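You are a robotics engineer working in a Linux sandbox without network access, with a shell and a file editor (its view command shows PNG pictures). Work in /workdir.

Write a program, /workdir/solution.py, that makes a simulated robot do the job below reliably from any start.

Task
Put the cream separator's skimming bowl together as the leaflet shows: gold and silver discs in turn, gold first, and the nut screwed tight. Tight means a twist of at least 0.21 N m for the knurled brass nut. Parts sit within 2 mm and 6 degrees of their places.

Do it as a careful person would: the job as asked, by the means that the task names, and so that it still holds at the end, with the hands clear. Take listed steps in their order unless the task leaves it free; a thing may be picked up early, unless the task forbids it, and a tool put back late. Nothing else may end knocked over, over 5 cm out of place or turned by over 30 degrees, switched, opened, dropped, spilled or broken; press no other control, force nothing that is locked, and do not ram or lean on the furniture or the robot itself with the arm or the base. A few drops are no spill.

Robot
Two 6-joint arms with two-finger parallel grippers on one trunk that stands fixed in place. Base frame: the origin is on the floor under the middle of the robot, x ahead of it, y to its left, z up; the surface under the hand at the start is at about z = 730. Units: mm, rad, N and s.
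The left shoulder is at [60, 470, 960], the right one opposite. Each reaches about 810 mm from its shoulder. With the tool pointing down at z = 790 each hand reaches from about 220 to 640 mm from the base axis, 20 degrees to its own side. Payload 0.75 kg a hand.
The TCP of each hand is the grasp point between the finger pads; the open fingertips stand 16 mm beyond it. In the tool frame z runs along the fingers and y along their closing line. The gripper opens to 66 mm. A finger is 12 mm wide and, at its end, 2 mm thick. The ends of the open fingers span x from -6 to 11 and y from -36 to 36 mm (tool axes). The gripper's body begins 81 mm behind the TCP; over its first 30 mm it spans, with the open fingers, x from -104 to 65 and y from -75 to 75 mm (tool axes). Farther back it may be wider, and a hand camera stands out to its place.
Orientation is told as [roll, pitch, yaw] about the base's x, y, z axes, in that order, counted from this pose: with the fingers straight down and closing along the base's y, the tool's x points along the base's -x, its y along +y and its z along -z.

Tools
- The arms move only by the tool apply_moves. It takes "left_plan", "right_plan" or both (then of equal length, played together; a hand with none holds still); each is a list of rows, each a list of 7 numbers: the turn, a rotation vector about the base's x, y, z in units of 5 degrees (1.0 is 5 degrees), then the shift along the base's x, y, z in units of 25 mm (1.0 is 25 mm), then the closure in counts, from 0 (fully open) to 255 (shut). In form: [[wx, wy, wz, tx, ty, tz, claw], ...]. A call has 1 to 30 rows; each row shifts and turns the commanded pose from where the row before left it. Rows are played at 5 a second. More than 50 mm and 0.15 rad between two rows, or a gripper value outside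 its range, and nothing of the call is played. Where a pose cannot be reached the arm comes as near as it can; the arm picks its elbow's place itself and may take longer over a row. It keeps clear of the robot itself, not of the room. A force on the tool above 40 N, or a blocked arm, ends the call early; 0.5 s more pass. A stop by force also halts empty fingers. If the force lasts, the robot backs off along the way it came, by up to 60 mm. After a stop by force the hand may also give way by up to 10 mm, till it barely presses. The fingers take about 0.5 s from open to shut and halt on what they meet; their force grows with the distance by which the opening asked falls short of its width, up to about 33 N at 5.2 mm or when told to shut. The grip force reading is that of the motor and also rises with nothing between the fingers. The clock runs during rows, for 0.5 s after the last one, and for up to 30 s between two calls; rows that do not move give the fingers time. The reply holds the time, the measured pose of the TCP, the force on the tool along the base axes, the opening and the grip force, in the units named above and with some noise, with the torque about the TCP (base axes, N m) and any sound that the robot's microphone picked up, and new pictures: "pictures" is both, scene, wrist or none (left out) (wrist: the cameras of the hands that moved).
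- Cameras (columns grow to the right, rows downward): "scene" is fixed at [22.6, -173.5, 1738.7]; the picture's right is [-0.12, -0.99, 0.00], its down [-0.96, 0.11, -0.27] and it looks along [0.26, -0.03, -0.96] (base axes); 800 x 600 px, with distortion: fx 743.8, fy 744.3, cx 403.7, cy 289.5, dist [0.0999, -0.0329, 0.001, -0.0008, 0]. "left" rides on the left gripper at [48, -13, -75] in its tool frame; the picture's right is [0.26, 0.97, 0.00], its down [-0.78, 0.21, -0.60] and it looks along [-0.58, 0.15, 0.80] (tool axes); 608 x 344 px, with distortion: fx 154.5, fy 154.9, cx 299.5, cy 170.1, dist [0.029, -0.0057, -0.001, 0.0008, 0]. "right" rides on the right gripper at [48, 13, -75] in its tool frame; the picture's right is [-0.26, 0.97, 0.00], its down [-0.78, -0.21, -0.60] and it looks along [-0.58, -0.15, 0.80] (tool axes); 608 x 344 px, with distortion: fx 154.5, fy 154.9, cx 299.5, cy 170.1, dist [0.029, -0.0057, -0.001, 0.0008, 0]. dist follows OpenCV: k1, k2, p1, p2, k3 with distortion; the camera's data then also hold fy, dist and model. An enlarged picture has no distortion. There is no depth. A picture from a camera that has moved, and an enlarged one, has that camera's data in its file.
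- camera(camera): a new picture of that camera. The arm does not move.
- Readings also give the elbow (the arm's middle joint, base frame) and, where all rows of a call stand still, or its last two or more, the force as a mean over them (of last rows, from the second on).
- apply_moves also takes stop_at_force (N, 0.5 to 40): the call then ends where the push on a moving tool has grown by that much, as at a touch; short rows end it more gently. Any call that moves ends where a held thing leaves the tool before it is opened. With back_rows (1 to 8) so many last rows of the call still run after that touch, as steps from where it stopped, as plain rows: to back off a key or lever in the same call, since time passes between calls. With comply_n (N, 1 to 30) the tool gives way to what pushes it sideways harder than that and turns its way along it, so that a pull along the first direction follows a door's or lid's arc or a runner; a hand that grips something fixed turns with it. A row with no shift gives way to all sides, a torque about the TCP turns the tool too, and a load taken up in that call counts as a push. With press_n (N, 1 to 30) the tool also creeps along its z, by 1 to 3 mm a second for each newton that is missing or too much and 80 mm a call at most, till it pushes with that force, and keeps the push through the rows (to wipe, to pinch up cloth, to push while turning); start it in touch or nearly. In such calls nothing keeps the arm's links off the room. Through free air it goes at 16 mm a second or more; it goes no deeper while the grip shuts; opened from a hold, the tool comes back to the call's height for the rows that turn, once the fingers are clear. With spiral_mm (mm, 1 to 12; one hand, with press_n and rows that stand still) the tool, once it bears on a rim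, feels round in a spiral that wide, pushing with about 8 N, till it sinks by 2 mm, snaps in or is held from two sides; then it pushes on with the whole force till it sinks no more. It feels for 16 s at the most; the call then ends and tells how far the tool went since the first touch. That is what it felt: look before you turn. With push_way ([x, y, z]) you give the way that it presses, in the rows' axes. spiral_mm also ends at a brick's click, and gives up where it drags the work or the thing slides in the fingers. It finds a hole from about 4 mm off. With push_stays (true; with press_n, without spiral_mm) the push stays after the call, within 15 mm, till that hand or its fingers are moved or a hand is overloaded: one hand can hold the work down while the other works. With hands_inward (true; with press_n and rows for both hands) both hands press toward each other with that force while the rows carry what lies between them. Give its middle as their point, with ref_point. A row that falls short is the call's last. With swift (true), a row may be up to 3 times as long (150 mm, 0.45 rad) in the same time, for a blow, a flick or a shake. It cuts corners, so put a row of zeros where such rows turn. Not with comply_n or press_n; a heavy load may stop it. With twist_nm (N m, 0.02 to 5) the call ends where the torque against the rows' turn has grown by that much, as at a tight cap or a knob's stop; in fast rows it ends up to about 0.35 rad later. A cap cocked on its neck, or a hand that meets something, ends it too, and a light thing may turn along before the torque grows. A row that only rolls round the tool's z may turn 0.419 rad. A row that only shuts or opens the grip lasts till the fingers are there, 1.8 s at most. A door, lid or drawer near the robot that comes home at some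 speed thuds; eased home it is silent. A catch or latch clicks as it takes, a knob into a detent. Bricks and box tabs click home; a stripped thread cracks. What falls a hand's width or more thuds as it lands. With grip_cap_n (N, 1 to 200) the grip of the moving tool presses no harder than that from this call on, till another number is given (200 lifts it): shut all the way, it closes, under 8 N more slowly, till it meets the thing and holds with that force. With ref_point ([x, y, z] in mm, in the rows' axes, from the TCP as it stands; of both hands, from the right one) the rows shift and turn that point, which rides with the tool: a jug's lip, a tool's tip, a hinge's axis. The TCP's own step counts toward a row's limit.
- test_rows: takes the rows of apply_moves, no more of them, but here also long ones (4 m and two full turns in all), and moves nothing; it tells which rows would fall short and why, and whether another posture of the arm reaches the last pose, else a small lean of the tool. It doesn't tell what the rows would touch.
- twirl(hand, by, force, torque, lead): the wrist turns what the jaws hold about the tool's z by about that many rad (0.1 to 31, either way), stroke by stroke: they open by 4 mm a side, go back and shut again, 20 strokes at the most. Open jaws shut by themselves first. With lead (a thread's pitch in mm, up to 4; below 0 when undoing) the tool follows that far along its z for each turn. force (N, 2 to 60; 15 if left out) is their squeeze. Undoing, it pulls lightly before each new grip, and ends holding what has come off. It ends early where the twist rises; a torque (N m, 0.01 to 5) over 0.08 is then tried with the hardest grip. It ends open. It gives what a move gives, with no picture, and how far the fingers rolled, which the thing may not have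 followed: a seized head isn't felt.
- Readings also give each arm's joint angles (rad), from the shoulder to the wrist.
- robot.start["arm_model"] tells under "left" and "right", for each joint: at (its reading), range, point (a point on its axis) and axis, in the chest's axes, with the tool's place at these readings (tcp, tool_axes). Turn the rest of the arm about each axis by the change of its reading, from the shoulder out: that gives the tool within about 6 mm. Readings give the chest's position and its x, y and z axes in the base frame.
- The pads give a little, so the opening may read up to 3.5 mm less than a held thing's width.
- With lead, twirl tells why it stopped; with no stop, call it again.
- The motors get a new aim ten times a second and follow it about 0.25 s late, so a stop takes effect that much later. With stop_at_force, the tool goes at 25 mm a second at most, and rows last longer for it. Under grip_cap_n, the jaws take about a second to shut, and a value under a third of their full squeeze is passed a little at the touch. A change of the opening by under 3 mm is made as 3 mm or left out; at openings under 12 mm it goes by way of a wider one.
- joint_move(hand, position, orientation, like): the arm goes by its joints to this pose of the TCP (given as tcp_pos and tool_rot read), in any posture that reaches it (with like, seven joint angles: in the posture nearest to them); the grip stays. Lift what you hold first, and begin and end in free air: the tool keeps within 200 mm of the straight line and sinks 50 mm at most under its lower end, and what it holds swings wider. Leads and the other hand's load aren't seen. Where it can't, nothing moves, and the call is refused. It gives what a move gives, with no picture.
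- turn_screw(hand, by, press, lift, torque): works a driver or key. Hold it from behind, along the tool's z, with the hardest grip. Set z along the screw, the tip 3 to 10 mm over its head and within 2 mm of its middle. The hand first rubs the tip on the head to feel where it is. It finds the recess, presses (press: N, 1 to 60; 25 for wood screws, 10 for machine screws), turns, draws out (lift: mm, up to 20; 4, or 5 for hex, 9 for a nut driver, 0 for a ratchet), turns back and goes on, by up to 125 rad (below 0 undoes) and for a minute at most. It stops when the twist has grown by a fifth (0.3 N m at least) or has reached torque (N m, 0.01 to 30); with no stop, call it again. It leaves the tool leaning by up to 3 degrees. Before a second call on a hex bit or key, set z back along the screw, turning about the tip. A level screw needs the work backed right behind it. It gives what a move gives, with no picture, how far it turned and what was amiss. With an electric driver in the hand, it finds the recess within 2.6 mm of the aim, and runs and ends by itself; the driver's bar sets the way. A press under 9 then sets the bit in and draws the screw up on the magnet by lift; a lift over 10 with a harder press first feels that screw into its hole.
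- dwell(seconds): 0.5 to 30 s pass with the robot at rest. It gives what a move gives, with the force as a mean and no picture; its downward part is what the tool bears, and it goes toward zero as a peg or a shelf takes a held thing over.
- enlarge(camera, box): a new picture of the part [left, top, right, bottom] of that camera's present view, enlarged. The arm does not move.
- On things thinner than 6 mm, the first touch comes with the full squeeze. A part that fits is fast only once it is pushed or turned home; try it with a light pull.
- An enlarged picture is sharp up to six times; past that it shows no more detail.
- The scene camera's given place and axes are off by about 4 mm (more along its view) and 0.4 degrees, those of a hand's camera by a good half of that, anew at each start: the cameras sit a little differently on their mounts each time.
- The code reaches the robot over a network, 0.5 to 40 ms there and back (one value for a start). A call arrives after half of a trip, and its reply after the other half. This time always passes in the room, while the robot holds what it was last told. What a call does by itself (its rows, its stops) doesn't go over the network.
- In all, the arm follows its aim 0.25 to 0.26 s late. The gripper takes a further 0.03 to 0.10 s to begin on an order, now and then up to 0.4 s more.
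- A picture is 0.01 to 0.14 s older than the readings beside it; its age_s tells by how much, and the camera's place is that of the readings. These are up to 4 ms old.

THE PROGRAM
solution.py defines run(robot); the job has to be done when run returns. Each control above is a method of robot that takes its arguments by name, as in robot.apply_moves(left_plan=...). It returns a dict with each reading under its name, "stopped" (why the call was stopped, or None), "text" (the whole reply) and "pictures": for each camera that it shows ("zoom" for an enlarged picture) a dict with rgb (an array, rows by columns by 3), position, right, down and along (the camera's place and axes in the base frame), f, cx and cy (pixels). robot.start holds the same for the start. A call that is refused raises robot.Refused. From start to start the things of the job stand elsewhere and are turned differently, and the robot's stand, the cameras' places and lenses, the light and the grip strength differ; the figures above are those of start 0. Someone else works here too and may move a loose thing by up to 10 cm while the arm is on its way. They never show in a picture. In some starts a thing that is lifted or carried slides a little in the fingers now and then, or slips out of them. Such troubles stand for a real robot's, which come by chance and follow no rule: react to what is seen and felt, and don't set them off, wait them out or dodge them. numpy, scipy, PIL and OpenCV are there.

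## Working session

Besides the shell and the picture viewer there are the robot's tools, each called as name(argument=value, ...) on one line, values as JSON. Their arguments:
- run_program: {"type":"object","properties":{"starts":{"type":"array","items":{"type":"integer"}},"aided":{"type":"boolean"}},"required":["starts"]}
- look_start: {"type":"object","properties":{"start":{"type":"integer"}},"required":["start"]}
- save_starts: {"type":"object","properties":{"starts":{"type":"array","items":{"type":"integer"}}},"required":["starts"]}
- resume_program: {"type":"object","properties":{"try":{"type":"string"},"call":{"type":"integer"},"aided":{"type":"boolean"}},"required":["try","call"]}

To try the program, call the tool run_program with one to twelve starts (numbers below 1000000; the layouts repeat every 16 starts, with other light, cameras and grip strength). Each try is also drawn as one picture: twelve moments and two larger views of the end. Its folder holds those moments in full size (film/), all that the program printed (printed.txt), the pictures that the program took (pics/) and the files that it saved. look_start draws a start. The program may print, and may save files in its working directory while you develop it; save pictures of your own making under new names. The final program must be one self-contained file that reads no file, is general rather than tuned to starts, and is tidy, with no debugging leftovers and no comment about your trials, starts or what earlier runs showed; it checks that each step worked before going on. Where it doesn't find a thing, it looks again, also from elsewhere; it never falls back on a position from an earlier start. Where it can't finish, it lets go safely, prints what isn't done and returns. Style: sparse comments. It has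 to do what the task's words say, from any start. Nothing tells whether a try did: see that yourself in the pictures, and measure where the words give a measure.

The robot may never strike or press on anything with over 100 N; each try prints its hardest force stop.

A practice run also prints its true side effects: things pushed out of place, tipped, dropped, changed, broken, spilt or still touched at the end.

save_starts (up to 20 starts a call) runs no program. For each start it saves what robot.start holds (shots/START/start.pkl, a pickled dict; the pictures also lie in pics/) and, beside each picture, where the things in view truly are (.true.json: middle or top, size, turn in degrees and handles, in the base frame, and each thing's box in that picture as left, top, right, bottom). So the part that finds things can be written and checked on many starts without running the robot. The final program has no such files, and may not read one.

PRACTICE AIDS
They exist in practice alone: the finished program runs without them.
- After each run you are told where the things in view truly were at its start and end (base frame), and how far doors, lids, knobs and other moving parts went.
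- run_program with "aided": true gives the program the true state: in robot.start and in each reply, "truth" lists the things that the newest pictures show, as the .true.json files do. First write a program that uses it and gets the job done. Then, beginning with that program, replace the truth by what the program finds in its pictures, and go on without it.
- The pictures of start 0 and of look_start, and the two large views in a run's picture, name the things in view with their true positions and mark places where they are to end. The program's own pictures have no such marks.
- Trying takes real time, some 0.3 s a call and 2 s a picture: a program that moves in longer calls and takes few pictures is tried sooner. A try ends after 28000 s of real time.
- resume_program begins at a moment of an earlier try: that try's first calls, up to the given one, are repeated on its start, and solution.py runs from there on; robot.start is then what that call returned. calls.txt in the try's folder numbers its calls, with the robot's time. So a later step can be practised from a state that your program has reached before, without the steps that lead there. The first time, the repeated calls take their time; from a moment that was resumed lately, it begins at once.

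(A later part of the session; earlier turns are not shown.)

```bash
cd /workdir; sed -n '/v14 /,$p' runs/015_start0/log.txt | cut -c1-150
```

```text
  46  113   v14 FOOT m 0.17 n 301 [  46.1 -131.1   -1. ] lean [ 0.  -0.2] yaw 0 d [-0.9 -0.1 -1. ]
  46  113   v15 FOOT m 0.34 n 102 [38.5 89.3 -0. ] lean [-0.1 -0.1] yaw 0 d [-0.5  0.3 -0. ]
  46  113   v16 FOOT m 0.21 n 221 [ 151.2 -278.8    0.4] lean [-0.2 -0. ] yaw 0 d [0.2 0.2 0.4]
  46  113   v17 FOOT m 0.16 n 299 [  25.7 -130.8   -0.8] lean [-0.1  0. ] yaw -0 d [-0.3  0.2 -0.8]
  46  113   v18 FOOT m 0.18 n 180 [ 146.7 -256.2   -0.2] lean [-0.1  0. ] yaw -0 d [-0.3 -0.2 -0.2]
  46  113   v19 FOOT m 0.17 n 301 [  44.  -130.4    7.4] lean [-0.  -0.2] yaw 0 d [-1.  -0.4 -0.6]
  46  113   v20 FOOT m 0.22 n 220 [ 146.2 -273.1    8.2] lean [-0. -0.] yaw 0 d [ 0.2 -0.1  0.2]
  46  113   v21 FOOT m 0.14 n 298 [  23.5 -129.9    8.7] lean [0.3 0.2] yaw 0 d [ 0.5 -0.9  0.7]
  46  113   v22 FOOT m 0.24 n 102 [36.3 84.3  8. ] lean [-0.  -0.1] yaw 0 d [-0.7  0.3 -0. ]
  46  113   v23 FOOT m 0.15 n 190 [ 140.1 -250.8    7.9] lean [-0.1  0.1] yaw -0 d [ 0.1  0.2 -0.1]
  46  113   v24 FOOT m 0.31 n 260 [  54.3 -132.3    3.6] lean [ -9.  -18.2] yaw 2 d [ 0.5 -0.4  0.4]
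  46  113   v25 FOOT m 0.25 n 179 [ -11.7 -139.6    2.3] lean [-12.4  -9.2] yaw 1 d [0.3 0.2 0.1]
  46  113   v26 FOOT m 0.22 n 170 [51.9 97.1  5.2] lean [ 23.2 -18.3] yaw -4 d [-0.5  0.6  0. ]
  46  113   v27 FOOT m 0.37 n 158 [  7.2 -50.    1.6] lean [  2.6 -11.9] yaw -0 d [-0.5 -0.7 -0.2]
  46  113   v28 FOOT m 0.18 n 305 [  79.9 -131.4    4.8] lean [ -1.7 -24. ] yaw 1 d [ 1.  -0.8  0.8]
  46  113   v29 DISC m 0.40 n 124 [ 149.2 -277.7   21.9] lean [-0. -0.] yaw 0 d [-0.8 -0.7 -0.6]
  46  113   v30 DISC m 0.25 n 130 [ 127.7 -260.1   21.8] lean [0. 0.] yaw 0 d [-0.3 -0.1 -0.7]
  46  113   v31 DISC m 0.21 n 150 [  41.5 -128.5   22.2] lean [ 0. -0.] yaw -0 d [-0.5 -0.5 -0.3]
  46  113   v32 DISC m 0.25 n 88 [37.6 65.  22.3] lean [0.1 0. ] yaw 0 d [-0.4  0.  -0.2]
  46  113   v33 DISC m 0.85 n 52 [38.6 91.  21.4] lean [ 0.1 -0.3] yaw -0 d [-1.4  0.  -1.1]
  46  113   v34 DISC m 0.19 n 150 [  39.7 -148.5   22.2] lean [0. 0.] yaw 0 d [-0.3 -0.5 -0.3]
  46  113   v35 DISC m 0.22 n 122 [ 147.2 -250.3   23.2] lean [0. 0.] yaw 0 d [ 0.2 -0.3  0.7]
  46  113   v36 DISC m 0.18 n 113 [ 18.1 -22.8  22.7] lean [-0.  0.] yaw -0 d [0.1 0.2 0.2]
  46  113   v37 DISC m 0.12 n 141 [  88.3 -135.8   22.8] lean [-0.  -0.1] yaw 0 d [0.3 0.2 0.3]
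  46  113   v38 DISC m 0.14 n 115 [32.9 32.  22.3] lean [-0.1  0. ] yaw -0 d [-0.1 -0.  -0.2]
  46  113   v39 DISC m 0.13 n 150 [ 25.4 -76.3  22. ] lean [0. 0.] yaw 0 d [-0.6 -0.3 -0.5]
  46  113   v40 DISC m 0.63 n 128 [ 165.  -293.2   -0.2] lean [0.1 0.1] yaw 0 d [ 0.  -0.2 -0.2]
  46  113   v41 DISC m 0.21 n 150 [  49.8 -133.1    0.1] lean [-0.  0.] yaw -0 d [-0.2 -0.1  0.1]
  46  113   v42 DISC m 0.23 n 129 [ 141.7 -278.6    0.8] lean [ 0. -0.] yaw -0 d [-0.3 -0.6  0.8]
  46  113   v43 DISC m 0.21 n 101 [48.2 78.2  0.2] lean [-0.  0.] yaw -0 d [0.2 0.2 0.2]
  46  113   v44 DISC m 0.37 n 55 [ 46.6 103.1  -0.2] lean [ 0.  -0.1] yaw -0 d [-0.4  0.1 -0.2]
  46  113   v45 DISC m 0.18 n 150 [  48.2 -155.8    0.1] lean [-0.  0.] yaw 0 d [0.2 0.2 0.1]
  46  113   v46 DISC m 0.18 n 124 [ 163.6 -267.5   -0. ] lean [-0. -0.] yaw -0 d [-0.4 -0.5 -0. ]
  46  113   v47 DISC m 0.15 n 119 [ 24.2 -20.1   0.1] lean [-0.  0.] yaw -0 d [ 0.2 -0.1  0.1]
  46  113   v48 DISC m 0.15 n 130 [44.7 35.8 -0.7] lean [-0.1  0. ] yaw 0 d [-0.3 -0.2 -0.7]
  46  113   v49 DISC m 0.11 n 135 [  97.4 -151.8    0.4] lean [ 0. -0.] yaw 0 d [0.4 0.2 0.4]
  46  113   v50 DISC m 0.14 n 106 [25.1 -3.6  0.2] lean [-0. -0.] yaw 0 d [0.1 0.4 0.2]
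  48  122   v51 FOOT m 0.24 n 303 [ -47.6 -116.    -1. ] lean [0.1 0.1] yaw 0 d [ 0.4  0.  -1. ]
  48  122   v52 FOOT m 0.34 n 170 [37.9 90.1  0. ] lean [-0. -0.] yaw 0 d [-0.1  0.1  0. ]
  48  122   v53 FOOT m 0.31 n 209 [-48.4  96.   -0.3] lean [-0.1 -0.2] yaw 0 d [-0.4 -0.  -0.3]
  48  122   v54 FOOT m 0.24 n 230 [  30.9 -130.9   -0.4] lean [-0.1 -0. ] yaw -0 d [-0.1  0.1 -0.4]
  48  122   v55 FOOT m 0.23 n 181 [  50.4 -131.2    0.8] lean [0.1 0.1] yaw 0 d [ 0.4 -0.2  0.8]
  48  122   v56 FOOT m 0.37 n 166 [31.9 85.8  7.8] lean [ 0. -0.] yaw -0 d [-0.1 -0.2 -0.2]
  48  122   v57 FOOT m 0.34 n 303 [ -55.7 -113.9    5.8] lean [0.2 0.6] yaw 0 d [-0.7  0.1 -2.2]
  48  122   v58 FOOT m 0.35 n 204 [-52.3  92.4   7.9] lean [ 0.1 -0.1] yaw -0 d [-0.3  0.4 -0.1]
  48  122   v59 FOOT m 0.20 n 220 [  26.4 -129.7    8.2] lean [0. 0.] yaw 0 d [0.4 0.3 0.2]
  48  122   v60 FOOT m 0.30 n 98 [ -17.  -353.1    8.3] lean [ 0. -0.] yaw -0 d [ 0.  -0.1  0.3]
  48  122   v61 FOOT m 0.28 n 225 [-46.7  92.1   2. ] lean [ -2.6 -11.5] yaw 0 d [ 0.6 -0.2  0.2]
  48  122   v62 FOOT m 0.30 n 191 [28.  85.7  1.7] lean [-3.6 11.3] yaw -0 d [-0.2  0.4 -0.1]
  48  122   v63 FOOT m 0.30 n 307 [ -45.7 -118.1    2.4] lean [ -5.6 -21. ] yaw 1 d [-0.1 -0.8 -1.1]
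  48  122   v64 FOOT m 0.26 n 225 [  10.6 -134.2    5.3] lean [-3.4 30. ] yaw -1 d [0.2 0.3 0.1]
  48  122   v65 FOOT m 0.32 n 106 [ -24.4 -349.4    4.1] lean [ 9.4 17.9] yaw 1 d [ 0.4 -0.3  0.9]
  48  122   v66 DISC m 0.74 n 111 [-48.1  96.8  22.4] lean [ 0.  -0.2] yaw -0 d [-0.1 -0.2 -0.1]
  48  122   v67 DISC m 0.33 n 139 [-134.  -215.3   23.1] lean [-0. -0.] yaw -0 d [-0.  -0.3  0.6]
  48  122   v68 DISC m 0.39 n 137 [ -52.1 -115.3   22.6] lean [-0.   0.2] yaw -0 d [-0.1 -0.3  0.1]
  48  122   v69 DISC m 0.20 n 129 [11.8 74.9 21.9] lean [ 0. -0.] yaw -0 d [-0.2 -0.1 -0.6]
  48  122   v70 DISC m 0.23 n 87 [ -81.9 -315.7   22. ] lean [0.1 0. ] yaw 0 d [ 0.1  0.3 -0.5]
  48  122   v71 DISC m 0.19 n 124 [-73.5  84.4  22.2] lean [0.  0.1] yaw 0 d [ 0.5 -0.6 -0.3]
  48  122   v72 DISC m 0.15 n 133 [-8.1 -4.7 21.7] lean [0. 0.] yaw 0 d [-0.1 -0.7 -0.8]
  48  122   v73 DISC m 0.73 n 42 [39.  89.9 22.8] lean [0.1 0. ] yaw 0 d [-0.  -0.1  0.3]
  48  122   v74 DISC m 0.17 n 135 [-24.3 -46.9  21.6] lean [0.1 0. ] yaw 0 d [-0.3 -0.9 -0.9]
  48  122   v75 DISC m 0.18 n 107 [-154.9  -53.4   22.7] lean [0. 0.] yaw 0 d [0.1 0.6 0.2]
  48  122   v76 DISC m 0.20 n 103 [-151.7  -37.5   22.8] lean [-0.  0.] yaw -0 d [0.3 0.5 0.3]
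  48  122   v77 DISC m 0.61 n 139 [-128.7 -224.2   -0.7] lean [ 0.1 -0.1] yaw -0 d [ 0.3 -0.2 -0.7]
  48  122   v78 DISC m 0.31 n 117 [-33.4 109.2  -0.1] lean [ 0.  -0.1] yaw -0 d [-0.4  0.2 -0.1]
  48  122   v79 DISC m 0.34 n 93 [ -68.9 -335.9   -1.6] lean [ 0.1 -0. ] yaw -0 d [-0.9  0.1 -1.6]
  48  122   v80 DISC m 0.20 n 137 [ -29.3 -118.7    0. ] lean [ 0. -0.] yaw -0 d [-0.3 -0.7  0. ]
  48  122   v81 DISC m 0.19 n 129 [31.9 86.8  1.2] lean [-0. -0.] yaw 0 d [-0.1  0.8  1.2]
  48  122   v82 DISC m 0.22 n 135 [ -9.1 -44.1  -0.4] lean [0. 0.] yaw -0 d [-0.1 -0.1 -0.4]
  48  122   v83 DISC m 0.22 n 133 [11.3  0.   0.7] lean [-0.   0.1] yaw -0 d [0.3 0.  0.7]
  48  122   v84 DISC m 0.27 n 133 [-55.   93.1   0.4] lean [ 0.1 -0.1] yaw -0 d [-0.   0.1  0.4]
  48  122   v85 DISC m 0.16 n 132 [-33.5  84.9  -1. ] lean [ 0. -0.] yaw -0 d [-0.5 -0.1 -1. ]
  48  122   v86 DISC m 0.20 n 120 [  51.  -133.9   -0. ] lean [-0.  0.] yaw -0 d [ 0.   0.1 -0. ]
  48  122   v87 DISC m 0.17 n 131 [32.7 -1.  -0.5] lean [-0.  -0.1] yaw 0 d [-0.3  0.  -0.5]
  50  133   v88 FOOT m 0.26 n 283 [  -6.  -376.3    0.1] lean [0.  0.2] yaw 0 d [ 0.  -0.3  0.1]
  50  133   v89 FOOT m 0.44 n 122 [ -45.9 -115.4    0.7] lean [-0.1  0.2] yaw -0 d [0.1 0.6 0.7]
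  50  133   v90 FOOT m 0.20 n 164 [-177.8 -468.6   -0.4] lean [-0.1  0.1] yaw -0 d [ 1.2  0.4 -0.4]
  50  133   v91 FOOT m 0.18 n 121 [  31.  -140.5    0.8] lean [-0.1  0. ] yaw -0 d [0.  0.5 0.8]
  50  133   v92 FOOT m 0.18 n 214 [-132.1 -229.7   -0.1] lean [-0.   0.1] yaw -0 d [ 0.9 -0.7 -0.1]
  50  133   v93 FOOT m 0.23 n 272 [  -9.5 -374.     9.1] lean [ 0.2 -0. ] yaw -0 d [ 0.5 -0.   1.1]
  50  133   v94 FOOT m 0.26 n 172 [ -47.2 -131.2    7.5] lean [ 0. -0.] yaw -0 d [-0.2 -0.2 -0.5]
  50  133   v95 FOOT m 0.18 n 209 [-134.3 -230.7    7.7] lean [ 0.1 -0.1] yaw -0 d [-0.3  0.3 -0.3]
  50  133   v96 FOOT m 0.19 n 121 [  26.2 -144.4    9. ] lean [-0.1  0. ] yaw -0 d [0.2 0.6 1. ]
  50  133   v97 FOOT m 0.21 n 152 [-179.3 -465.2    8.2] lean [0. 0.] yaw 0 d [-0.3 -0.2  0.2]
  50  133   v98 FOOT m 0.24 n 267 [  -6.3 -377.8    1.2] lean [-3.3  8.3] yaw -0 d [-0.2  0.9 -0.2]
  50  133   v99 FOOT m 0.25 n 196 [ -49.9 -143.     4.9] lean [-24.3   1.1] yaw -0 d [0.1 0.9 0.9]
  50  133   v100 FOOT m 0.37 n 159 [ -49.5 -130.8    4.5] lean [-18.7  -5.7] yaw 1 d [0.2 1.1 1.5]
  50  133   v101 FOOT m 0.22 n 226 [ -19.  -124.9    5.2] lean [ 17.8 -25. ] yaw -4 d [-0.5  0.7  0.1]
  50  133   v102 FOOT m 0.37 n 183 [-130.6 -221.6    2.3] lean [15.  -2.9] yaw -0 d [ 0.7 -0.  -0. ]
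  50  133   v103 DISC m 0.42 n 115 [-131.6 -228.8   21.9] lean [-0.  0.] yaw 0 d [-0.6  0.2 -0.6]
  50  133   v104 DISC m 0.26 n 150 [ -77.  -336.1   22.6] lean [-0.   0.1] yaw -0 d [ 0.  -0.1  0.1]
  50  133   v105 DISC m 0.22 n 126 [ -41.  -142.2   22.3] lean [0. 0.] yaw 0 d [-0.  -0.2 -0.2]
  50  133   v106 DISC m 0.24 n 140 [  -3.5 -364.9   23.1] lean [0. 0.] yaw 0 d [0.5 0.1 0.6]
  50  133   v107 DISC m 0.14 n 138 [ -10.8 -397.    22.9] lean [0. 0.] yaw -0 d [ 0.2 -0.   0.4]
  50  133   v108 DISC m 0.16 n 137 [ -88.9 -484.1   22.6] lean [0. 0.] yaw 0 d [ 0.1 -0.1  0.1]
  50  133   v109 DISC m 0.17 n 140 [ -49.1 -435.6   22. ] lean [-0. -0.] yaw -0 d [-0.1  0.4 -0.5]
  50  133   v110 DISC m 0.27 n 61 [  21.1 -150.7   23.1] lean [-0.  0.] yaw -0 d [0.1 0.3 0.6]
  50  133   v111 DISC m 0.18 n 130 [ -24.  -525.7   21.9] lean [-0. -0.] yaw 0 d [ 0.   0.3 -0.6]
  50  133   v112 DISC m 0.14 n 134 [ -51.9 -484.    22.6] lean [-0. -0.] yaw 0 d [0.1 0.  0.1]
  50  133   v113 DISC m 0.13 n 133 [ -26.7 -484.    22.9] lean [0. 0.] yaw 0 d [0.3 0.  0.4]
  50  133   v114 DISC m 0.67 n 122 [-128.  -224.9    0.2] lean [ 0.1 -0.1] yaw -0 d [-0.   0.1  0.2]
  50  133   v115 DISC m 0.25 n 150 [ -70.3 -335.9    0.2] lean [0.  0.1] yaw 0 d [0.7 0.1 0.2]
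  50  133   v116 DISC m 0.24 n 127 [ -30.9 -128.6   -0.7] lean [ 0.1 -0.1] yaw -0 d [ 0.1 -0.6 -0.7]
  50  133   v117 DISC m 0.21 n 141 [   5.4 -371.2    0.5] lean [0. 0.] yaw 0 d [ 0.4 -0.2  0.5]
  50  133   v118 DISC m 0.17 n 140 [  -0.8 -401.7   -0. ] lean [-0. -0.] yaw 0 d [ 0.2  0.3 -0. ]
  50  133   v119 DISC m 0.18 n 130 [ -15.2 -542.9   -0.4] lean [-0. -0.] yaw 0 d [-0.2  0.1 -0.4]
  50  133   v120 DISC m 0.16 n 132 [ -74.9 -542.8   -0.3] lean [0. 0.] yaw 0 d [ 0.1  0.2 -0.3]
  50  133   v121 DISC m 0.14 n 137 [ -82.6 -496.9    0.1] lean [-0. -0.] yaw 0 d [0.4 0.1 0.1]
  50  133   v122 DISC m 0.17 n 138 [-104.3 -498.2    0.2] lean [ 0. -0.] yaw -0 d [-0.3 -0.2  0.2]
  50  133   v123 DISC m 0.13 n 132 [ -45.2 -543.    -0.2] lean [ 0. -0.] yaw -0 d [-0.2 -0.  -0.2]
  50  133   v124 DISC m 0.14 n 141 [ -44.7 -448.5    1. ] lean [0. 0.] yaw 0 d [ 0.3 -0.5  1. ]
  52  143   v125 FOOT m 0.16 n 266 [   9.  -376.2    0.2] lean [ 0.  -0.3] yaw -0 d [ 0.  -0.2  0.2]
  52  143   v126 FOOT m 0.17 n 305 [ 154.7 -295.    -2.8] lean [ 0.  -0.2] yaw -0 d [-1.3 -0.  -2.8]
  52  143   v127 FOOT m 0.29 n 120 [  52.7 -143.1   -0.1] lean [-0.1 -0. ] yaw 0 d [-0.3 -0.1 -0.1]
  52  143   v128 FOOT m 0.16 n 196 [  -1.1 -349.7    0.8] lean [0.2 0.1] yaw 0 d [-0.1 -0.7  0.8]
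  52  143   v129 FOOT m 0.17 n 249 [ 155.4 -467.     0.6] lean [0.  0.1] yaw 0 d [0.4 0.  0.6]
  52  143   v130 FOOT m 0.17 n 241 [   3.4 -376.5    8.1] lean [0.1 0.1] yaw 0 d [0.4 0.5 0.1]
  52  143   v131 FOOT m 0.17 n 304 [ 148.4 -295.1    7. ] lean [-0.  -0.1] yaw -0 d [-0.6 -0.1 -1. ]
  52  143   v132 FOOT m 0.29 n 119 [  49.2 -147.2    7.8] lean [-0.1 -0. ] yaw 0 d [-0.8  0.8 -0.2]
  52  143   v133 FOOT m 0.14 n 202 [   0.2 -350.3    8.1] lean [-0.   0.2] yaw 0 d [ 0.2 -0.3  0.1]
  52  143   v134 FOOT m 0.16 n 249 [ 147.8 -464.1    8.2] lean [ 0.  -0.1] yaw -0 d [-0.2 -0.1  0.2]
  52  143   v135 FOOT m 0.19 n 296 [  20.7 -381.3    3.3] lean [ -9.7 -17.4] yaw 1 d [-0.2 -0.4  0.1]
  52  143   v136 FOOT m 0.22 n 257 [   4.4 -394.5    3.8] lean [-20.4  -5. ] yaw 1 d [-0.9  0.9  0.2]
  52  143   v137 FOOT m 0.39 n 242 [  23.8 -397.4    3.5] lean [-14.9 -14.6] yaw 2 d [-0.3 -0.3  0. ]
  52  143   v138 FOOT m 0.25 n 131 [  52.5 -151.1    2.6] lean [-15.2  -3.2] yaw 0 d [-0.2  0.3  0.3]
  52  143   v139 FOOT m 0.27 n 299 [ 161.7 -292.5    3.3] lean [  2.5 -18.3] yaw -1 d [ 0.8 -0.2  0.5]
  52  143   v140 DISC m 0.32 n 133 [ 151.3 -295.1   22.3] lean [-0. -0.] yaw 0 d [ 0.3 -0.1 -0.2]
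  52  143   v141 DISC m 0.21 n 103 [ -12.2 -366.8   22.1] lean [-0.  0.] yaw -0 d [-0.2  0.2 -0.4]
  52  143   v142 DISC m 0.23 n 136 [ 128.  -301.1   22.4] lean [ 0. -0.] yaw -0 d [ 0.  -0.1 -0.1]
  52  143   v143 DISC m 0.18 n 150 [  17.6 -385.2   22.6] lean [-0.  0.] yaw -0 d [-0.4 -0.2  0.1]
  52  143   v144 DISC m 0.21 n 130 [ 102.1 -550.8   22.2] lean [0.1 0. ] yaw 0 d [ 0.1  0.2 -0.3]
  52  143   v145 DISC m 0.23 n 141 [ 128.7 -513.3   22.3] lean [0. 0.] yaw 0 d [-0.3 -0.3 -0.2]
  52  143   v146 DISC m 0.13 n 150 [   1.4 -436.    22.5] lean [0. 0.] yaw 0 d [ 0.4 -0.  -0. ]
  52  143   v147 DISC m 0.17 n 93 [  63.2 -151.5   22.3] lean [ 0.1 -0.1] yaw -0 d [ 0.2 -0.5 -0.2]
  52  143   v148 DISC m 0.13 n 130 [ 156.9 -457.4   22.1] lean [-0.1 -0. ] yaw 0 d [-0.1  0.6 -0.4]
  52  143   v149 DISC m 0.13 n 95 [ -23.8 -437.4   23. ] lean [0. 0.] yaw 0 d [ 0.2 -0.4  0.5]
  52  143   v150 DISC m 0.14 n 98 [  33.8 -193.7   22.7] lean [-0. -0.] yaw 0 d [-0.2  0.3  0.2]
  52  143   v151 DISC m 0.67 n 133 [ 165.9 -293.9    0.5] lean [0. 0.] yaw 0 d [-0.1  0.1  0.5]
  52  143   v152 DISC m 0.22 n 106 [  -9.8 -373.3    0.4] lean [-0.  0.] yaw -0 d [ 0.2 -0.3  0.4]
  52  143   v153 DISC m 0.22 n 136 [ 143.6 -299.     1. ] lean [-0.   0.1] yaw -0 d [0.6 0.  1. ]
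  52  143   v154 DISC m 0.17 n 150 [  17.4 -402.4    0.6] lean [ 0.1 -0. ] yaw -0 d [ 0.4 -0.4  0.6]
  52  143   v155 DISC m 0.17 n 104 [ -20.6 -447.2   -0. ] lean [ 0.  -0.1] yaw -0 d [-0.6 -0.2 -0. ]
  52  143   v156 DISC m 0.23 n 141 [ 144.9 -531.    -0.2] lean [ 0. -0.] yaw -0 d [-0.1  0.  -0.2]
  52  143   v157 DISC m 0.15 n 114 [  58.3 -152.7    0.6] lean [-0.1 -0. ] yaw 0 d [0.3 0.3 0.6]
  52  143   v158 DISC m 0.15 n 150 [   3.5 -446.4    0.4] lean [ 0. -0.] yaw -0 d [-0.5 -0.4  0.4]
  52  143   v159 DISC m 0.16 n 98 [  75.6 -136.5   -0.1] lean [0.1 0.1] yaw 0 d [ 0.6 -0.5 -0.1]
  52  143   v160 DISC m 0.10 n 92 [  59.8 -533.2    0.2] lean [ 0. -0.] yaw -0 d [-0.2 -0.2  0.2]
  52  143   v161 DISC m 0.17 n 130 [ 144.9 -489.    -0.2] lean [ 0. -0.] yaw -0 d [-0.1 -0.  -0.2]
  54  152   v162 FOOT m 0.21 n 308 [   7.2 -362.6    0. ] lean [0.2 0. ] yaw -0 d [0.2 0.4 0. ]
  54  152   v163 FOOT m 0.31 n 194 [ -47.2 -117.2   -0.4] lean [0.1 0. ] yaw 0 d [-0.2 -1.2 -0.4]
  54  152   v164 FOOT m 0.19 n 304 [  46.3 -137.9    0.7] lean [0.1 0.2] yaw 0 d [ 0.3 -0.9  0.7]
  54  152   v165 FOOT m 0.15 n 163 [  1.1 -24.6   0.8] lean [-0.1  0. ] yaw -0 d [0.1 0.4 0.8]
  54  152   v166 FOOT m 0.15 n 289 [  85.3 -199.3    0.5] lean [-0.2  0.1] yaw -0 d [0.3 0.7 0.5]
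  54  152   v167 FOOT m 0.24 n 307 [   1.8 -357.6    8.1] lean [-0.2  0. ] yaw -0 d [-0.2 -0.6  0.1]
  54  152   v168 FOOT m 0.28 n 191 [ -51.2 -120.4    7.6] lean [ 0.1 -0. ] yaw 0 d [-0.2 -0.4 -0.4]
< truncated lines 156-197 >
... ] lean [  0.2 -27. ] yaw -0 d [-0.3  1.9 -0.5]
  56  162   v211 FOOT m 0.17 n 282 [  33.  -407.1    4.4] lean [ -0.1 -26. ] yaw -0 d [-0.3 -0.1 -0.2]
  56  162   v212 FOOT m 0.09 n 102 [ -70.7 -403.2    1.9] lean [  3.3 -10.9] yaw -0 d [0.5 0.1 0.1]
  56  162   v213 FOOT m 0.22 n 215 [ -62.9 -421.7    1.3] lean [ -3.5 -11.6] yaw 0 d [-0.7  1.  -0.5]
  56  162   v214 DISC m 0.21 n 150 [ -10.8 -378.    22.6] lean [0. 0.] yaw 0 d [0.2 0.  0.1]
  56  162   v215 DISC m 0.20 n 150 [  -5.1 -399.7   22.4] lean [ 0.1 -0. ] yaw -0 d [-0.1 -0.7 -0.1]
  56  162   v216 DISC m 0.21 n 131 [  99.  -463.8   22.6] lean [-0.  0.] yaw -0 d [0.  0.2 0.1]
  56  162   v217 DISC m 0.20 n 104 [ 125.  -466.1   22.7] lean [ 0. -0.] yaw -0 d [ 0.  -0.1  0.2]
  56  162   v218 DISC m 0.17 n 133 [  72.3 -464.7   22.7] lean [-0.  0.] yaw -0 d [0.3 0.3 0.2]
  56  162   v219 DISC m 0.20 n 138 [  27.8 -369.2   22. ] lean [-0.  0.] yaw -0 d [-0.2 -0.2 -0.5]
  56  162   v220 DISC m 0.18 n 136 [  43.  -464.7   22.6] lean [-0. -0.] yaw 0 d [0.  0.3 0.1]
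  56  162   v221 DISC m 0.16 n 131 [  43.2 -556.6   22.4] lean [-0. -0.] yaw 0 d [ 0.2  0.4 -0.1]
  56  162   v222 DISC m 0.13 n 115 [ -85.9 -467.2   22.7] lean [-0. -0.] yaw 0 d [ 0.1 -0.2  0.2]
  56  162   v223 DISC m 0.14 n 150 [  -4.9 -465.8   23. ] lean [ 0. -0.] yaw -0 d [ 0.1 -0.8  0.5]
  56  162   v224 DISC m 0.15 n 130 [  97.8 -517.    22. ] lean [-0. -0.] yaw 0 d [-0.2 -0.  -0.5]
  56  162   v225 DISC m 0.23 n 150 [  -1.9 -375.7   -0. ] lean [-0.1  0. ] yaw -0 d [ 0.1  0.3 -0. ]
  56  162   v226 DISC m 0.21 n 150 [   4.1 -399.5   -0.2] lean [0.  0.1] yaw 0 d [ 0.1 -0.5 -0.2]
  56  162   v227 DISC m 0.25 n 138 [  44.2 -376.     0.1] lean [0. 0.] yaw 0 d [ 0.2 -0.   0.1]
  56  162   v228 DISC m 0.17 n 131 [ 120.  -467.2    0. ] lean [-0.  0.] yaw -0 d [-0.  -0.2  0. ]
  56  162   v229 DISC m 0.21 n 120 [ 145.  -465.8   -0. ] lean [-0. -0.] yaw -0 d [ 0.   0.2 -0. ]
  56  162   v230 DISC m 0.16 n 133 [  88.1 -469.2    0.3] lean [0. 0.] yaw -0 d [ 0.1 -0.2  0.3]
  56  162   v231 DISC m 0.18 n 130 [ 115.9 -525.2    0.1] lean [ 0. -0.] yaw 0 d [-0.1 -0.2  0.1]
  56  162   v232 DISC m 0.19 n 136 [  63.8 -469.4   -0.1] lean [ 0. -0.] yaw -0 d [-0.2 -0.4 -0.1]
  56  162   v233 DISC m 0.19 n 112 [ 164.9 -355.1   -0.4] lean [ 0. -0.] yaw -0 d [-0.1 -0.1 -0.4]
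  56  162   v234 DISC m 0.12 n 131 [ -89.2 -525.1   -0.1] lean [-0.  0.] yaw -0 d [-0.2 -0.1 -0.1]
  56  162   v235 DISC m 0.12 n 150 [ -40.9 -425.1   -0.1] lean [-0.  0.] yaw -0 d [ 0.1 -0.1 -0.1]
  58  172   v236 FOOT m 0.17 n 299 [ 159.3 -296.5   -0.1] lean [-0.2 -0. ] yaw -0 d [ 0.3 -0.5 -0.1]
  58  172   v237 FOOT m 0.15 n 299 [ 156.4 -296.7    8.4] lean [-0.   0.1] yaw -0 d [0.4 0.3 0.4]
  58  172   v238 FOOT m 0.30 n 281 [ 165.5 -291.5    2.5] lean [  9.5 -17.5] yaw -1 d [ 0.6  0.6 -0.7]
  58  172   v239 FOOT m 0.30 n 253 [ 189.  -288.5    4.7] lean [  5.8 -23.8] yaw -1 d [1.2 1.3 0.7]
  58  172   v240 FOOT m 0.18 n 220 [ 316.9 -313.9    3.6] lean [-3.4 23.7] yaw -1 d [-0.2  0.7 -0.4]
  58  172   v241 FOOT m 0.18 n 224 [ 313.6 -298.8    5.3] lean [-2.9 29.6] yaw -1 d [ 0.2 -0.2  0.2]
  58  172   v242 FOOT m 0.17 n 179 [ 311.  -383.2    4.7] lean [-3.1 29.6] yaw -1 d [-0.3  0.4 -0.5]
  58  172   v243 DISC m 0.31 n 150 [ 158.7 -295.8   22.3] lean [ 0.  -0.1] yaw -0 d [-0.3  0.2 -0.2]
  58  172   v244 DISC m 0.20 n 130 [ 203.  -526.9   22.4] lean [-0.  0.] yaw -0 d [-0.   0.1 -0.1]
  58  172   v245 DISC m 0.16 n 131 [ 258.4 -439.1   23.6] lean [ 0.1 -0. ] yaw -0 d [ 0.4 -0.1  1.1]
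  58  172   v246 DISC m 0.24 n 140 [ 228.9 -563.5   23.3] lean [0.1 0. ] yaw 0 d [-0.1 -0.5  0.8]
  58  172   v247 DISC m 0.17 n 141 [ 231.7 -527.1   22.2] lean [ 0.1 -0. ] yaw -0 d [-0.3 -0.1 -0.3]
  58  172   v248 DISC m 0.18 n 130 [ 229.4 -487.    22.9] lean [0. 0.] yaw 0 d [0.4 0.  0.4]
  58  172   v249 DISC m 0.19 n 128 [ 314.3 -292.4   23. ] lean [0. 0.] yaw 0 d [ 0.3 -0.4  0.5]
  58  172   v250 DISC m 0.14 n 129 [ 258.1 -488.2   23. ] lean [-0.  0.] yaw -0 d [ 0.1 -0.2  0.5]
  58  172   v251 DISC m 0.13 n 132 [ 206.  -488.1   22.5] lean [ 0. -0.] yaw -0 d [-0.  -0.1 -0. ]
  58  172   v252 DISC m 0.14 n 134 [ 171.9 -488.2   22.5] lean [0.  0.1] yaw 0 d [-0.1 -0.2 -0. ]
  58  172   v253 DISC m 0.13 n 122 [ 121.  -488.1   22.6] lean [0. 0.] yaw 0 d [-0.  -0.1  0.1]
  58  172   v254 DISC m 0.68 n 150 [ 165.9 -293.7    1.1] lean [ 0.1 -0. ] yaw -0 d [-0.1  0.3  1.1]
  58  172   v255 DISC m 0.17 n 129 [ 273.9 -503.1   -0.3] lean [0. 0.] yaw 0 d [-0.1 -0.1 -0.3]
  58  172   v256 DISC m 0.20 n 130 [ 217.  -544.2    0.4] lean [0. 0.] yaw 0 d [-0.  -0.2  0.4]
  58  172   v257 DISC m 0.15 n 132 [ 218.2 -502.     0.2] lean [-0.  0.] yaw -0 d [0.2 0.  0.2]
  58  172   v258 DISC m 0.13 n 135 [ 161.  -502.7   -0.5] lean [-0. -0.] yaw 0 d [-0.   0.3 -0.5]
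  58  172   v259 DISC m 0.17 n 129 [ 246.8 -544.1    0. ] lean [ 0. -0.] yaw -0 d [-0.2 -0.1  0. ]
  58  172   v260 DISC m 0.15 n 120 [ 124.4 -503.1   -0.6] lean [0.  0.1] yaw 0 d [-0.6 -0.1 -0.6]
  58  172   v261 DISC m 0.18 n 93 [ 157.8 -547.2    0. ] lean [0.1 0. ] yaw 0 d [-0.2 -0.2  0. ]
  58  172   v262 DISC m 0.15 n 130 [ 190.1 -543.9   -0. ] lean [0. 0.] yaw -0 d [ 0.1  0.1 -0. ]
  58  172   v263 DISC m 0.19 n 131 [ 270.7 -448.9   -0.7] lean [-0.1 -0. ] yaw 0 d [-0.3  0.1 -0.7]
  58  172   v264 DISC m 0.15 n 134 [ 183.1 -502.7   -0.3] lean [-0. -0.] yaw 0 d [ 0.1  0.3 -0.3]
  60  181   v265 FOOT m 0.83 n 175 [-164.2  -41.1    0.9] lean [ 0.1 -0.4] yaw -0 d [-0.2 -0.1  0.9]
  60  181   v266 FOOT m 0.39 n 245 [ -51.4 -119.2    0.5] lean [ 0.2 -0.2] yaw -0 d [-0.4 -0.2  0.5]
  60  181   v267 FOOT m 0.21 n 299 [-132.8 -223.5   -0. ] lean [-0.1 -0.3] yaw 0 d [ 0.2 -0.5 -0. ]
  60  181   v268 FOOT m 0.17 n 220 [-232.6 -282.6   -0.5] lean [-0.1  0.3] yaw -0 d [ 0.4  0.4 -0.5]
  60  181   v269 FOOT m 0.13 n 261 [ -75.1 -345.4    0.1] lean [0.1 0. ] yaw 0 d [-0.1 -0.4  0.1]
  60  181   v270 FOOT m 0.42 n 244 [ -54.9 -121.1    7.2] lean [-0.   0.2] yaw -0 d [ 0.1 -0.1 -0.8]
  60  181   v271 FOOT m 0.76 n 170 [-165.8  -43.4    6.9] lean [-0.   0.2] yaw 0 d [ 0.2  0.6 -1.1]
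  60  181   v272 FOOT m 0.23 n 299 [-134.  -222.7    7.9] lean [ 0.1 -0. ] yaw -0 d [-0.  -0.7 -0.1]
  60  181   v273 FOOT m 0.18 n 236 [-232.4 -307.3    7.8] lean [0.  0.2] yaw 0 d [-0.4 -0.3 -0.2]
  60  181   v274 FOOT m 0.18 n 216 [-232.5 -279.8    7.8] lean [-0.   0.3] yaw -0 d [ 0.5  0.2 -0.2]
  60  181   v275 FOOT m 0.49 n 212 [-162.1  -36.4    3.3] lean [14.  -5.9] yaw -1 d [ 0.6 -0.7  0.8]
  60  181   v276 FOOT m 0.39 n 238 [ -51.8 -119.6    1.4] lean [ 0.9 13.9] yaw -0 d [-0.4 -0.6 -0.9]
  60  181   v277 FOOT m 0.34 n 254 [-126.9 -225.5    2.8] lean [ -5.5 -15.1] yaw 1 d [ 0.8 -0.2  0.4]
  60  181   v278 FOOT m 0.25 n 105 [-34.7 -12.9   4.4] lean [ 2.  28.9] yaw 1 d [-1.   0.6 -0.7]
  60  181   v279 FOOT m 0.35 n 90 [  18.2 -138.6    5.5] lean [12.3 27.3] yaw 3 d [ 0.3 -0.8  0.4]
  60  181   v280 DISC m 0.45 n 150 [-133.6 -224.5   21.9] lean [-0.  -0.1] yaw 0 d [-0.6 -0.5 -0.6]
  60  181   v281 DISC m 0.30 n 137 [ -80.8 -324.3   23.3] lean [-0.  0.] yaw 0 d [ 0.2 -0.3  0.8]
  60  181   v282 DISC m 0.29 n 139 [ -54.7 -120.9   22.9] lean [0. 0.] yaw 0 d [0.3 0.1 0.4]
  60  181   v283 DISC m 0.29 n 121 [-164.   -40.3   22.7] lean [ 0.1 -0.2] yaw -0 d [-0.  -0.3  0.2]
  60  181   v284 DISC m 0.14 n 130 [-171.   -62.9   22.6] lean [-0. -0.] yaw 0 d [-0.   0.1  0.1]
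  60  181   v285 DISC m 0.26 n 75 [-118.8 -464.8   22.3] lean [-0.  0.] yaw -0 d [ 0.2  0.2 -0.2]
  60  181   v286 DISC m 0.23 n 56 [  18.2 -144.2   22.9] lean [0. 0.] yaw 0 d [ 0.2 -0.2  0.4]
  60  181   v287 DISC m 0.16 n 130 [-101.  -441.1   22.6] lean [0. 0.] yaw 0 d [-0.  -0.1  0.1]
  60  181   v288 DISC m 0.13 n 110 [-122.7 -445.8   22.2] lean [0. 0.] yaw 0 d [ 0.3  0.2 -0.3]
  60  181   v289 DISC m 0.14 n 127 [-70.4 -20.2  22.9] lean [0.  0.1] yaw 0 d [ 0.6 -0.2  0.4]
  60  181   v290 DISC m 0.19 n 65 [-40.8 -12.8  23.2] lean [-0.  0.] yaw -0 d [0.2 0.2 0.7]
  60  181   v291 DISC m 0.77 n 150 [-128.  -225.1   -0. ] lean [ 0.1 -0.1] yaw -0 d [ 0.  -0.1 -0. ]
  60  181   v292 DISC m 0.23 n 136 [ -66.6 -335.5   -0.2] lean [0.1 0. ] yaw 0 d [-0.6 -0.5 -0.2]
  60  181   v293 DISC m 0.24 n 139 [ -46.  -117.8   -0. ] lean [-0.  0.] yaw 0 d [-0.   0.2 -0. ]
  60  181   v294 DISC m 0.16 n 132 [-167.  -54.   -0.] lean [ 0. -0.] yaw -0 d [ 0. -0. -0.]
  60  181   v295 DISC m 0.20 n 110 [-116.3 -464.     0.6] lean [0.  0.1] yaw 0 d [ 0.7 -0.   0.6]
  60  181   v296 DISC m 0.29 n 76 [-110.  -485.1    0.1] lean [-0. -0.] yaw 0 d [ 0.  -0.1  0.1]
  60  181   v297 DISC m 0.23 n 123 [-158.8  -31.5    1. ] lean [ 0. -0.] yaw 0 d [0.2 0.5 1. ]
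  60  181   v298 DISC m 0.18 n 130 [ -84.  -460.8   -0.2] lean [-0. -0.] yaw 0 d [ 0.   0.2 -0.2]
  60  181   v299 DISC m 0.09 n 150 [-143.8  -44.6   -0.6] lean [0.  0.1] yaw 0 d [ 0.2 -0.6 -0.6]
  60  181   v300 DISC m 0.20 n 123 [ -85.2 -484.2    0.1] lean [ 0. -0.] yaw 0 d [-0.2 -0.2  0.1]
  60  181   v301 DISC m 0.28 n 58 [  36.  -141.    -0.1] lean [-0. -0.] yaw 0 d [-0.  -0.  -0.1]
  62  192   v302 FOOT m 0.90 n 223 [-165.7  -41.2    1. ] lean [-0.1 -0.4] yaw 0 d [ 0.3 -0.2  1. ]
  62  192   v303 FOOT m 0.26 n 259 [38.2 88.6 -0.7] lean [-0.  -0.3] yaw -0 d [-0.8 -0.4 -0.7]
  62  192   v304 FOOT m 0.31 n 282 [ -46.  -111.5   -0.7] lean [0.  0.1] yaw 0 d [ 0.   0.5 -0.7]
  62  192   v305 FOOT m 0.25 n 304 [-49.2  96.    0.4] lean [0.1 0. ] yaw 0 d [-0.2 -0.   0.4]
  62  192   v306 FOOT m 0.23 n 305 [-42.2 182.3  -0.6] lean [-0.1 -0.1] yaw 0 d [-0.2 -0.7 -0.6]
  62  192   v307 FOOT m 0.74 n 221 [-166.5  -40.4    5.3] lean [-0.7 -0.4] yaw 0 d [ 0.5 -1.4 -2.7]
  62  192   v308 FOOT m 0.36 n 257 [31.6 88.3  7.9] lean [ 0.  -0.2] yaw -0 d [-0.4 -0.7 -0.1]
  62  192   v309 FOOT m 0.36 n 290 [ -56.5 -106.6    9. ] lean [ 0.  -0.1] yaw -0 d [-0.5 -0.6  1. ]
  62  192   v310 FOOT m 0.34 n 305 [-52.5  95.    7.5] lean [-0.1  0.1] yaw -0 d [ 0.5 -0.  -0.5]
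  62  192   v311 FOOT m 0.39 n 124 [ 38.6 173.1   7.5] lean [-0. -0.] yaw 0 d [-0.4  0.1 -0.5]
  62  192   v312 FOOT m 0.90 n 223 [-165.6  -41.3    0.9] lean [-0.1 -0.5] yaw 0 d [-1.4  0.5  0.4]
  62  192   v313 FOOT m 0.31 n 262 [38.5 87.4  0.8] lean [-2.6 -2.8] yaw 0 d [-0.3  0.2  0.3]
  62  192   v314 FOOT m 0.27 n 290 [-38.9  98.1   4.3] lean [  6.9 -24.9] yaw -1 d [ 0.3 -0.2  0.2]
  62  192   v315 FOOT m 0.29 n 274 [ -50.  -115.     0.5] lean [-9.2  6.7] yaw -1 d [-0.6  0.1 -1. ]
  62  192   v316 FOOT m 0.21 n 272 [-43.1 185.5   2.1] lean [5.3 9.1] yaw 0 d [0.  0.1 0.6]
  62  192   v317 DISC m 0.77 n 133 [-42.2 182.9  23.7] lean [ 0.3 -0.2] yaw -0 d [-0.2 -0.1  1.2]
  62  192   v318 DISC m 0.90 n 122 [-136.3  102.5   23.7] lean [ 0.3 -0.3] yaw -0 d [-0.3 -0.5  1.2]
  62  192   v319 DISC m 0.90 n 138 [-49.   95.7  23.2] lean [ 0.3 -0.3] yaw -0 d [ 0.  -0.3  0.7]
  62  192   v320 DISC m 0.75 n 129 [38.6 88.9 22.5] lean [ 0.2 -0.2] yaw -0 d [-0.4 -0.1 -0. ]
  62  192   v321 DISC m 0.42 n 131 [ -52.7 -111.1   23.2] lean [-0.  0.] yaw 0 d [ 0.3 -0.1  0.7]
  62  192   v322 DISC m 0.22 n 132 [10.1 82.6 22.5] lean [-0.  0.] yaw 0 d [ 0.1 -0.4 -0. ]
  62  192   v323 DISC m 0.17 n 94 [ 17.1 163.2  23.1] lean [-0.  0.] yaw -0 d [0.1 0.2 0.6]
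  62  192   v324 DISC m 0.21 n 133 [-70.9 -89.8  22.5] lean [0. 0.] yaw 0 d [ 0.1  0.2 -0. ]
  62  192   v325 DISC m 0.20 n 55 [ 17.2 249.   22.7] lean [-0. -0.] yaw 0 d [ 0.2 -0.   0.2]
  62  192   v326 DISC m 0.83 n 66 [-128.8  190.1   22.6] lean [ 0.1 -0.3] yaw -0 d [-0.8  0.1  0.1]
  62  192   v327 DISC m 0.15 n 133 [-9.1  3.6 22.2] lean [0. 0.] yaw 0 d [-0.1 -0.4 -0.3]
  62  192   v328 DISC m 0.37 n 139 [-35.9  97.2   0.7] lean [-0.2 -0.1] yaw 0 d [0.1 0.2 0.7]
  62  192   v329 DISC m 0.31 n 130 [57.9 92.   0.1] lean [ 0. -0.] yaw -0 d [-0.1  0.   0.1]
  62  192   v330 DISC m 0.28 n 128 [-129.7  104.1    1. ] lean [-0.2 -0.1] yaw 0 d [0.3 0.1 1. ]
  62  192   v331 DISC m 0.33 n 133 [-26.1 193.1   0.3] lean [-0.  -0.2] yaw 0 d [-0.1  0.1  0.3]
  62  192   v332 DISC m 0.22 n 131 [32.4 83.6  0.8] lean [-0. -0.] yaw -0 d [ 0.4 -0.4  0.8]
  62  192   v333 DISC m 0.25 n 131 [ -32.6 -119.5   -0.1] lean [-0.1  0. ] yaw -0 d [ 0.4  0.5 -0.1]
  62  192   v334 DISC m 0.38 n 69 [-121.   201.2    0.4] lean [ 0. -0.] yaw -0 d [-0.   0.2  0.4]
  62  192   v335 DISC m 0.19 n 98 [ 35.1 172.8   0.2] lean [-0.  0.] yaw 0 d [ 0.1 -0.2  0.2]
  62  192   v336 DISC m 0.22 n 133 [10.2  0.1  0.4] lean [0. 0.] yaw 0 d [0.2 0.1 0.4]
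  62  192   v337 DISC m 0.16 n 109 [ 30.6 188.8  -1.1] lean [-0.  -0.1] yaw 0 d [-0.4 -0.2 -1.1]
  62  192   v338 DISC m 0.19 n 134 [ -60.5 -100.4    1.2] lean [0. 0.] yaw 0 d [ 0.5 -0.4  1.2]
  64  203   v339 FOOT m 0.93 n 282 [-165.1  -42.5    2.5] lean [ 0.6 -0.5] yaw 60 d [ 0.6 -1.3  1.5]
  66  205   v340 FOOT m 0.93 n 281 [-165.4  -42.3    2.3] lean [ 0.6 -0.5] yaw 60 d [ 0.3  0.9 -0.2]
  68  207   v341 FOOT m 0.83 n 275 [-165.4  -42.4    2.3] lean [ 0.9 -0.6] yaw 60 d [0.6 0.8 0. ]
  70  210 GRIP foot 10.9 33.3
  72  211   v342 FOOT m 0.85 n 192 [-167.8  -45.7   98.3] lean [ 0.5 -0.8] yaw 60 d [-0.6 -0.1  0.3]
  72  211 HELD [ 1.9 -0.2 76.8] lean [ 0.4 -1.2] yaw -180
  76  221   v343 FOOT m 0.81 n 140 [-53.1  44.8 224.2] lean [-1.2  1.3] yaw 45 d [-1.8  4.1  0.6]
  76  221 SPIGOT 8 0.68 8.0 0.68 0.51
  78  224   v344 FOOT m 0.83 n 138 [-51.6  44.6 222.3] lean [-1.2  0.9] yaw 74 d [-1.5  3.9  0.7]
  78  224 SPIGOT 11 0.73 11.0 1.39 1.04
  80  227   v345 FOOT m 0.82 n 139 [-50.7  45.2 224.3] lean [-1.1  0.2] yaw 16 d [-2.   4.4  0.7]
  80  227 SPIGOT 10 0.65 10.0 2.05 1.28
  83  236   v346 FOOT m 0.86 n 193 [  1.1  -1.1 117.2] lean [1.1 0.1] yaw 90 d [ 0.7 -0.1  0. ]
  84  236   v347 HOLDER m 0.79 n 81 [ 0.4 -0.5  0.2] lean [ 0. -0.] yaw 0 d [ 0.4 -0.5  0.2]
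  92  245 SETTLED False [-1.7 -0.6 29.7] lean [-0.   0.5] yaw 90 [ 0.4 -0.5]
  93  247 INSIDE 10.003789615592627 [ 2.1  2.  27.7] lean [ 0.5 -0.6] yaw 90 [-4.2, -3.2, 13.9]
  95  248   v348 FOOT m 0.83 n 200 [ 2.5 -0.8 98.6] lean [-0.4  0.3] yaw 90 d [ 0.5 -0.2  0. ]
  96  248   v349 HOLDER m 0.82 n 73 [ 0.2 -0.2  0.2] lean [ 0. -0.] yaw 0 d [-0.2  0.3  0.2]
 104  256 SETTLED False [ 0.8 -0.  29.2] lean [-0.1  0.1] yaw 90 [ 0.2 -0.2]
 105  258 INSIDE 10.106044014466807 [ 2.3  4.6 27.8] lean [ 0.5 -0.5] yaw 90 [-4.6, -2.7, 17.3]
 107  259   v350 FOOT m 0.79 n 202 [ 0.4  1.4 96.2] lean [-2.1  0.2] yaw 90 d [ 1.  -0.1  0.1]
 108  259   v351 HOLDER m 0.79 n 75 [ 0.3 -0.5  0.1] lean [ 0. -0.] yaw 0 d [ 0.1 -0.3  0.1]
 112  263 SETTLED True [ 0.5 -1.1 29.1] lean [ 0.2 -0.1] yaw 90 [ 0.3 -0.5]
 113  265 INSIDE 11.282911697323218 [ 2.4  3.6 29. ] lean [ 0.9 -0.8] yaw 90 [-2.9, -1.3, 7.6]
 115  266   v352 FOOT m 0.82 n 196 [  0.3   0.9 101. ] lean [ 1.7 -0.5] yaw 90 d [ 1.3  0.4 -0. ]
 116  266   v353 HOLDER m 0.77 n 96 [ 0.4 -0.4  0.1] lean [ 0.1 -0. ] yaw 0 d [0.1 0.1 0.1]
 118  269 SETTLED True [ 0.8 -0.7 29.8] lean [-0.2  0. ] yaw 90 [ 0.4 -0.4]
 119  271 INSIDE 11.426384500318623 [ 4.2  5.2 29.1] lean [ 0.7 -0.9] yaw 90 [-4.1, -2.7, 17.2]
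 120  272 TROUBLE the foot does not go on
```

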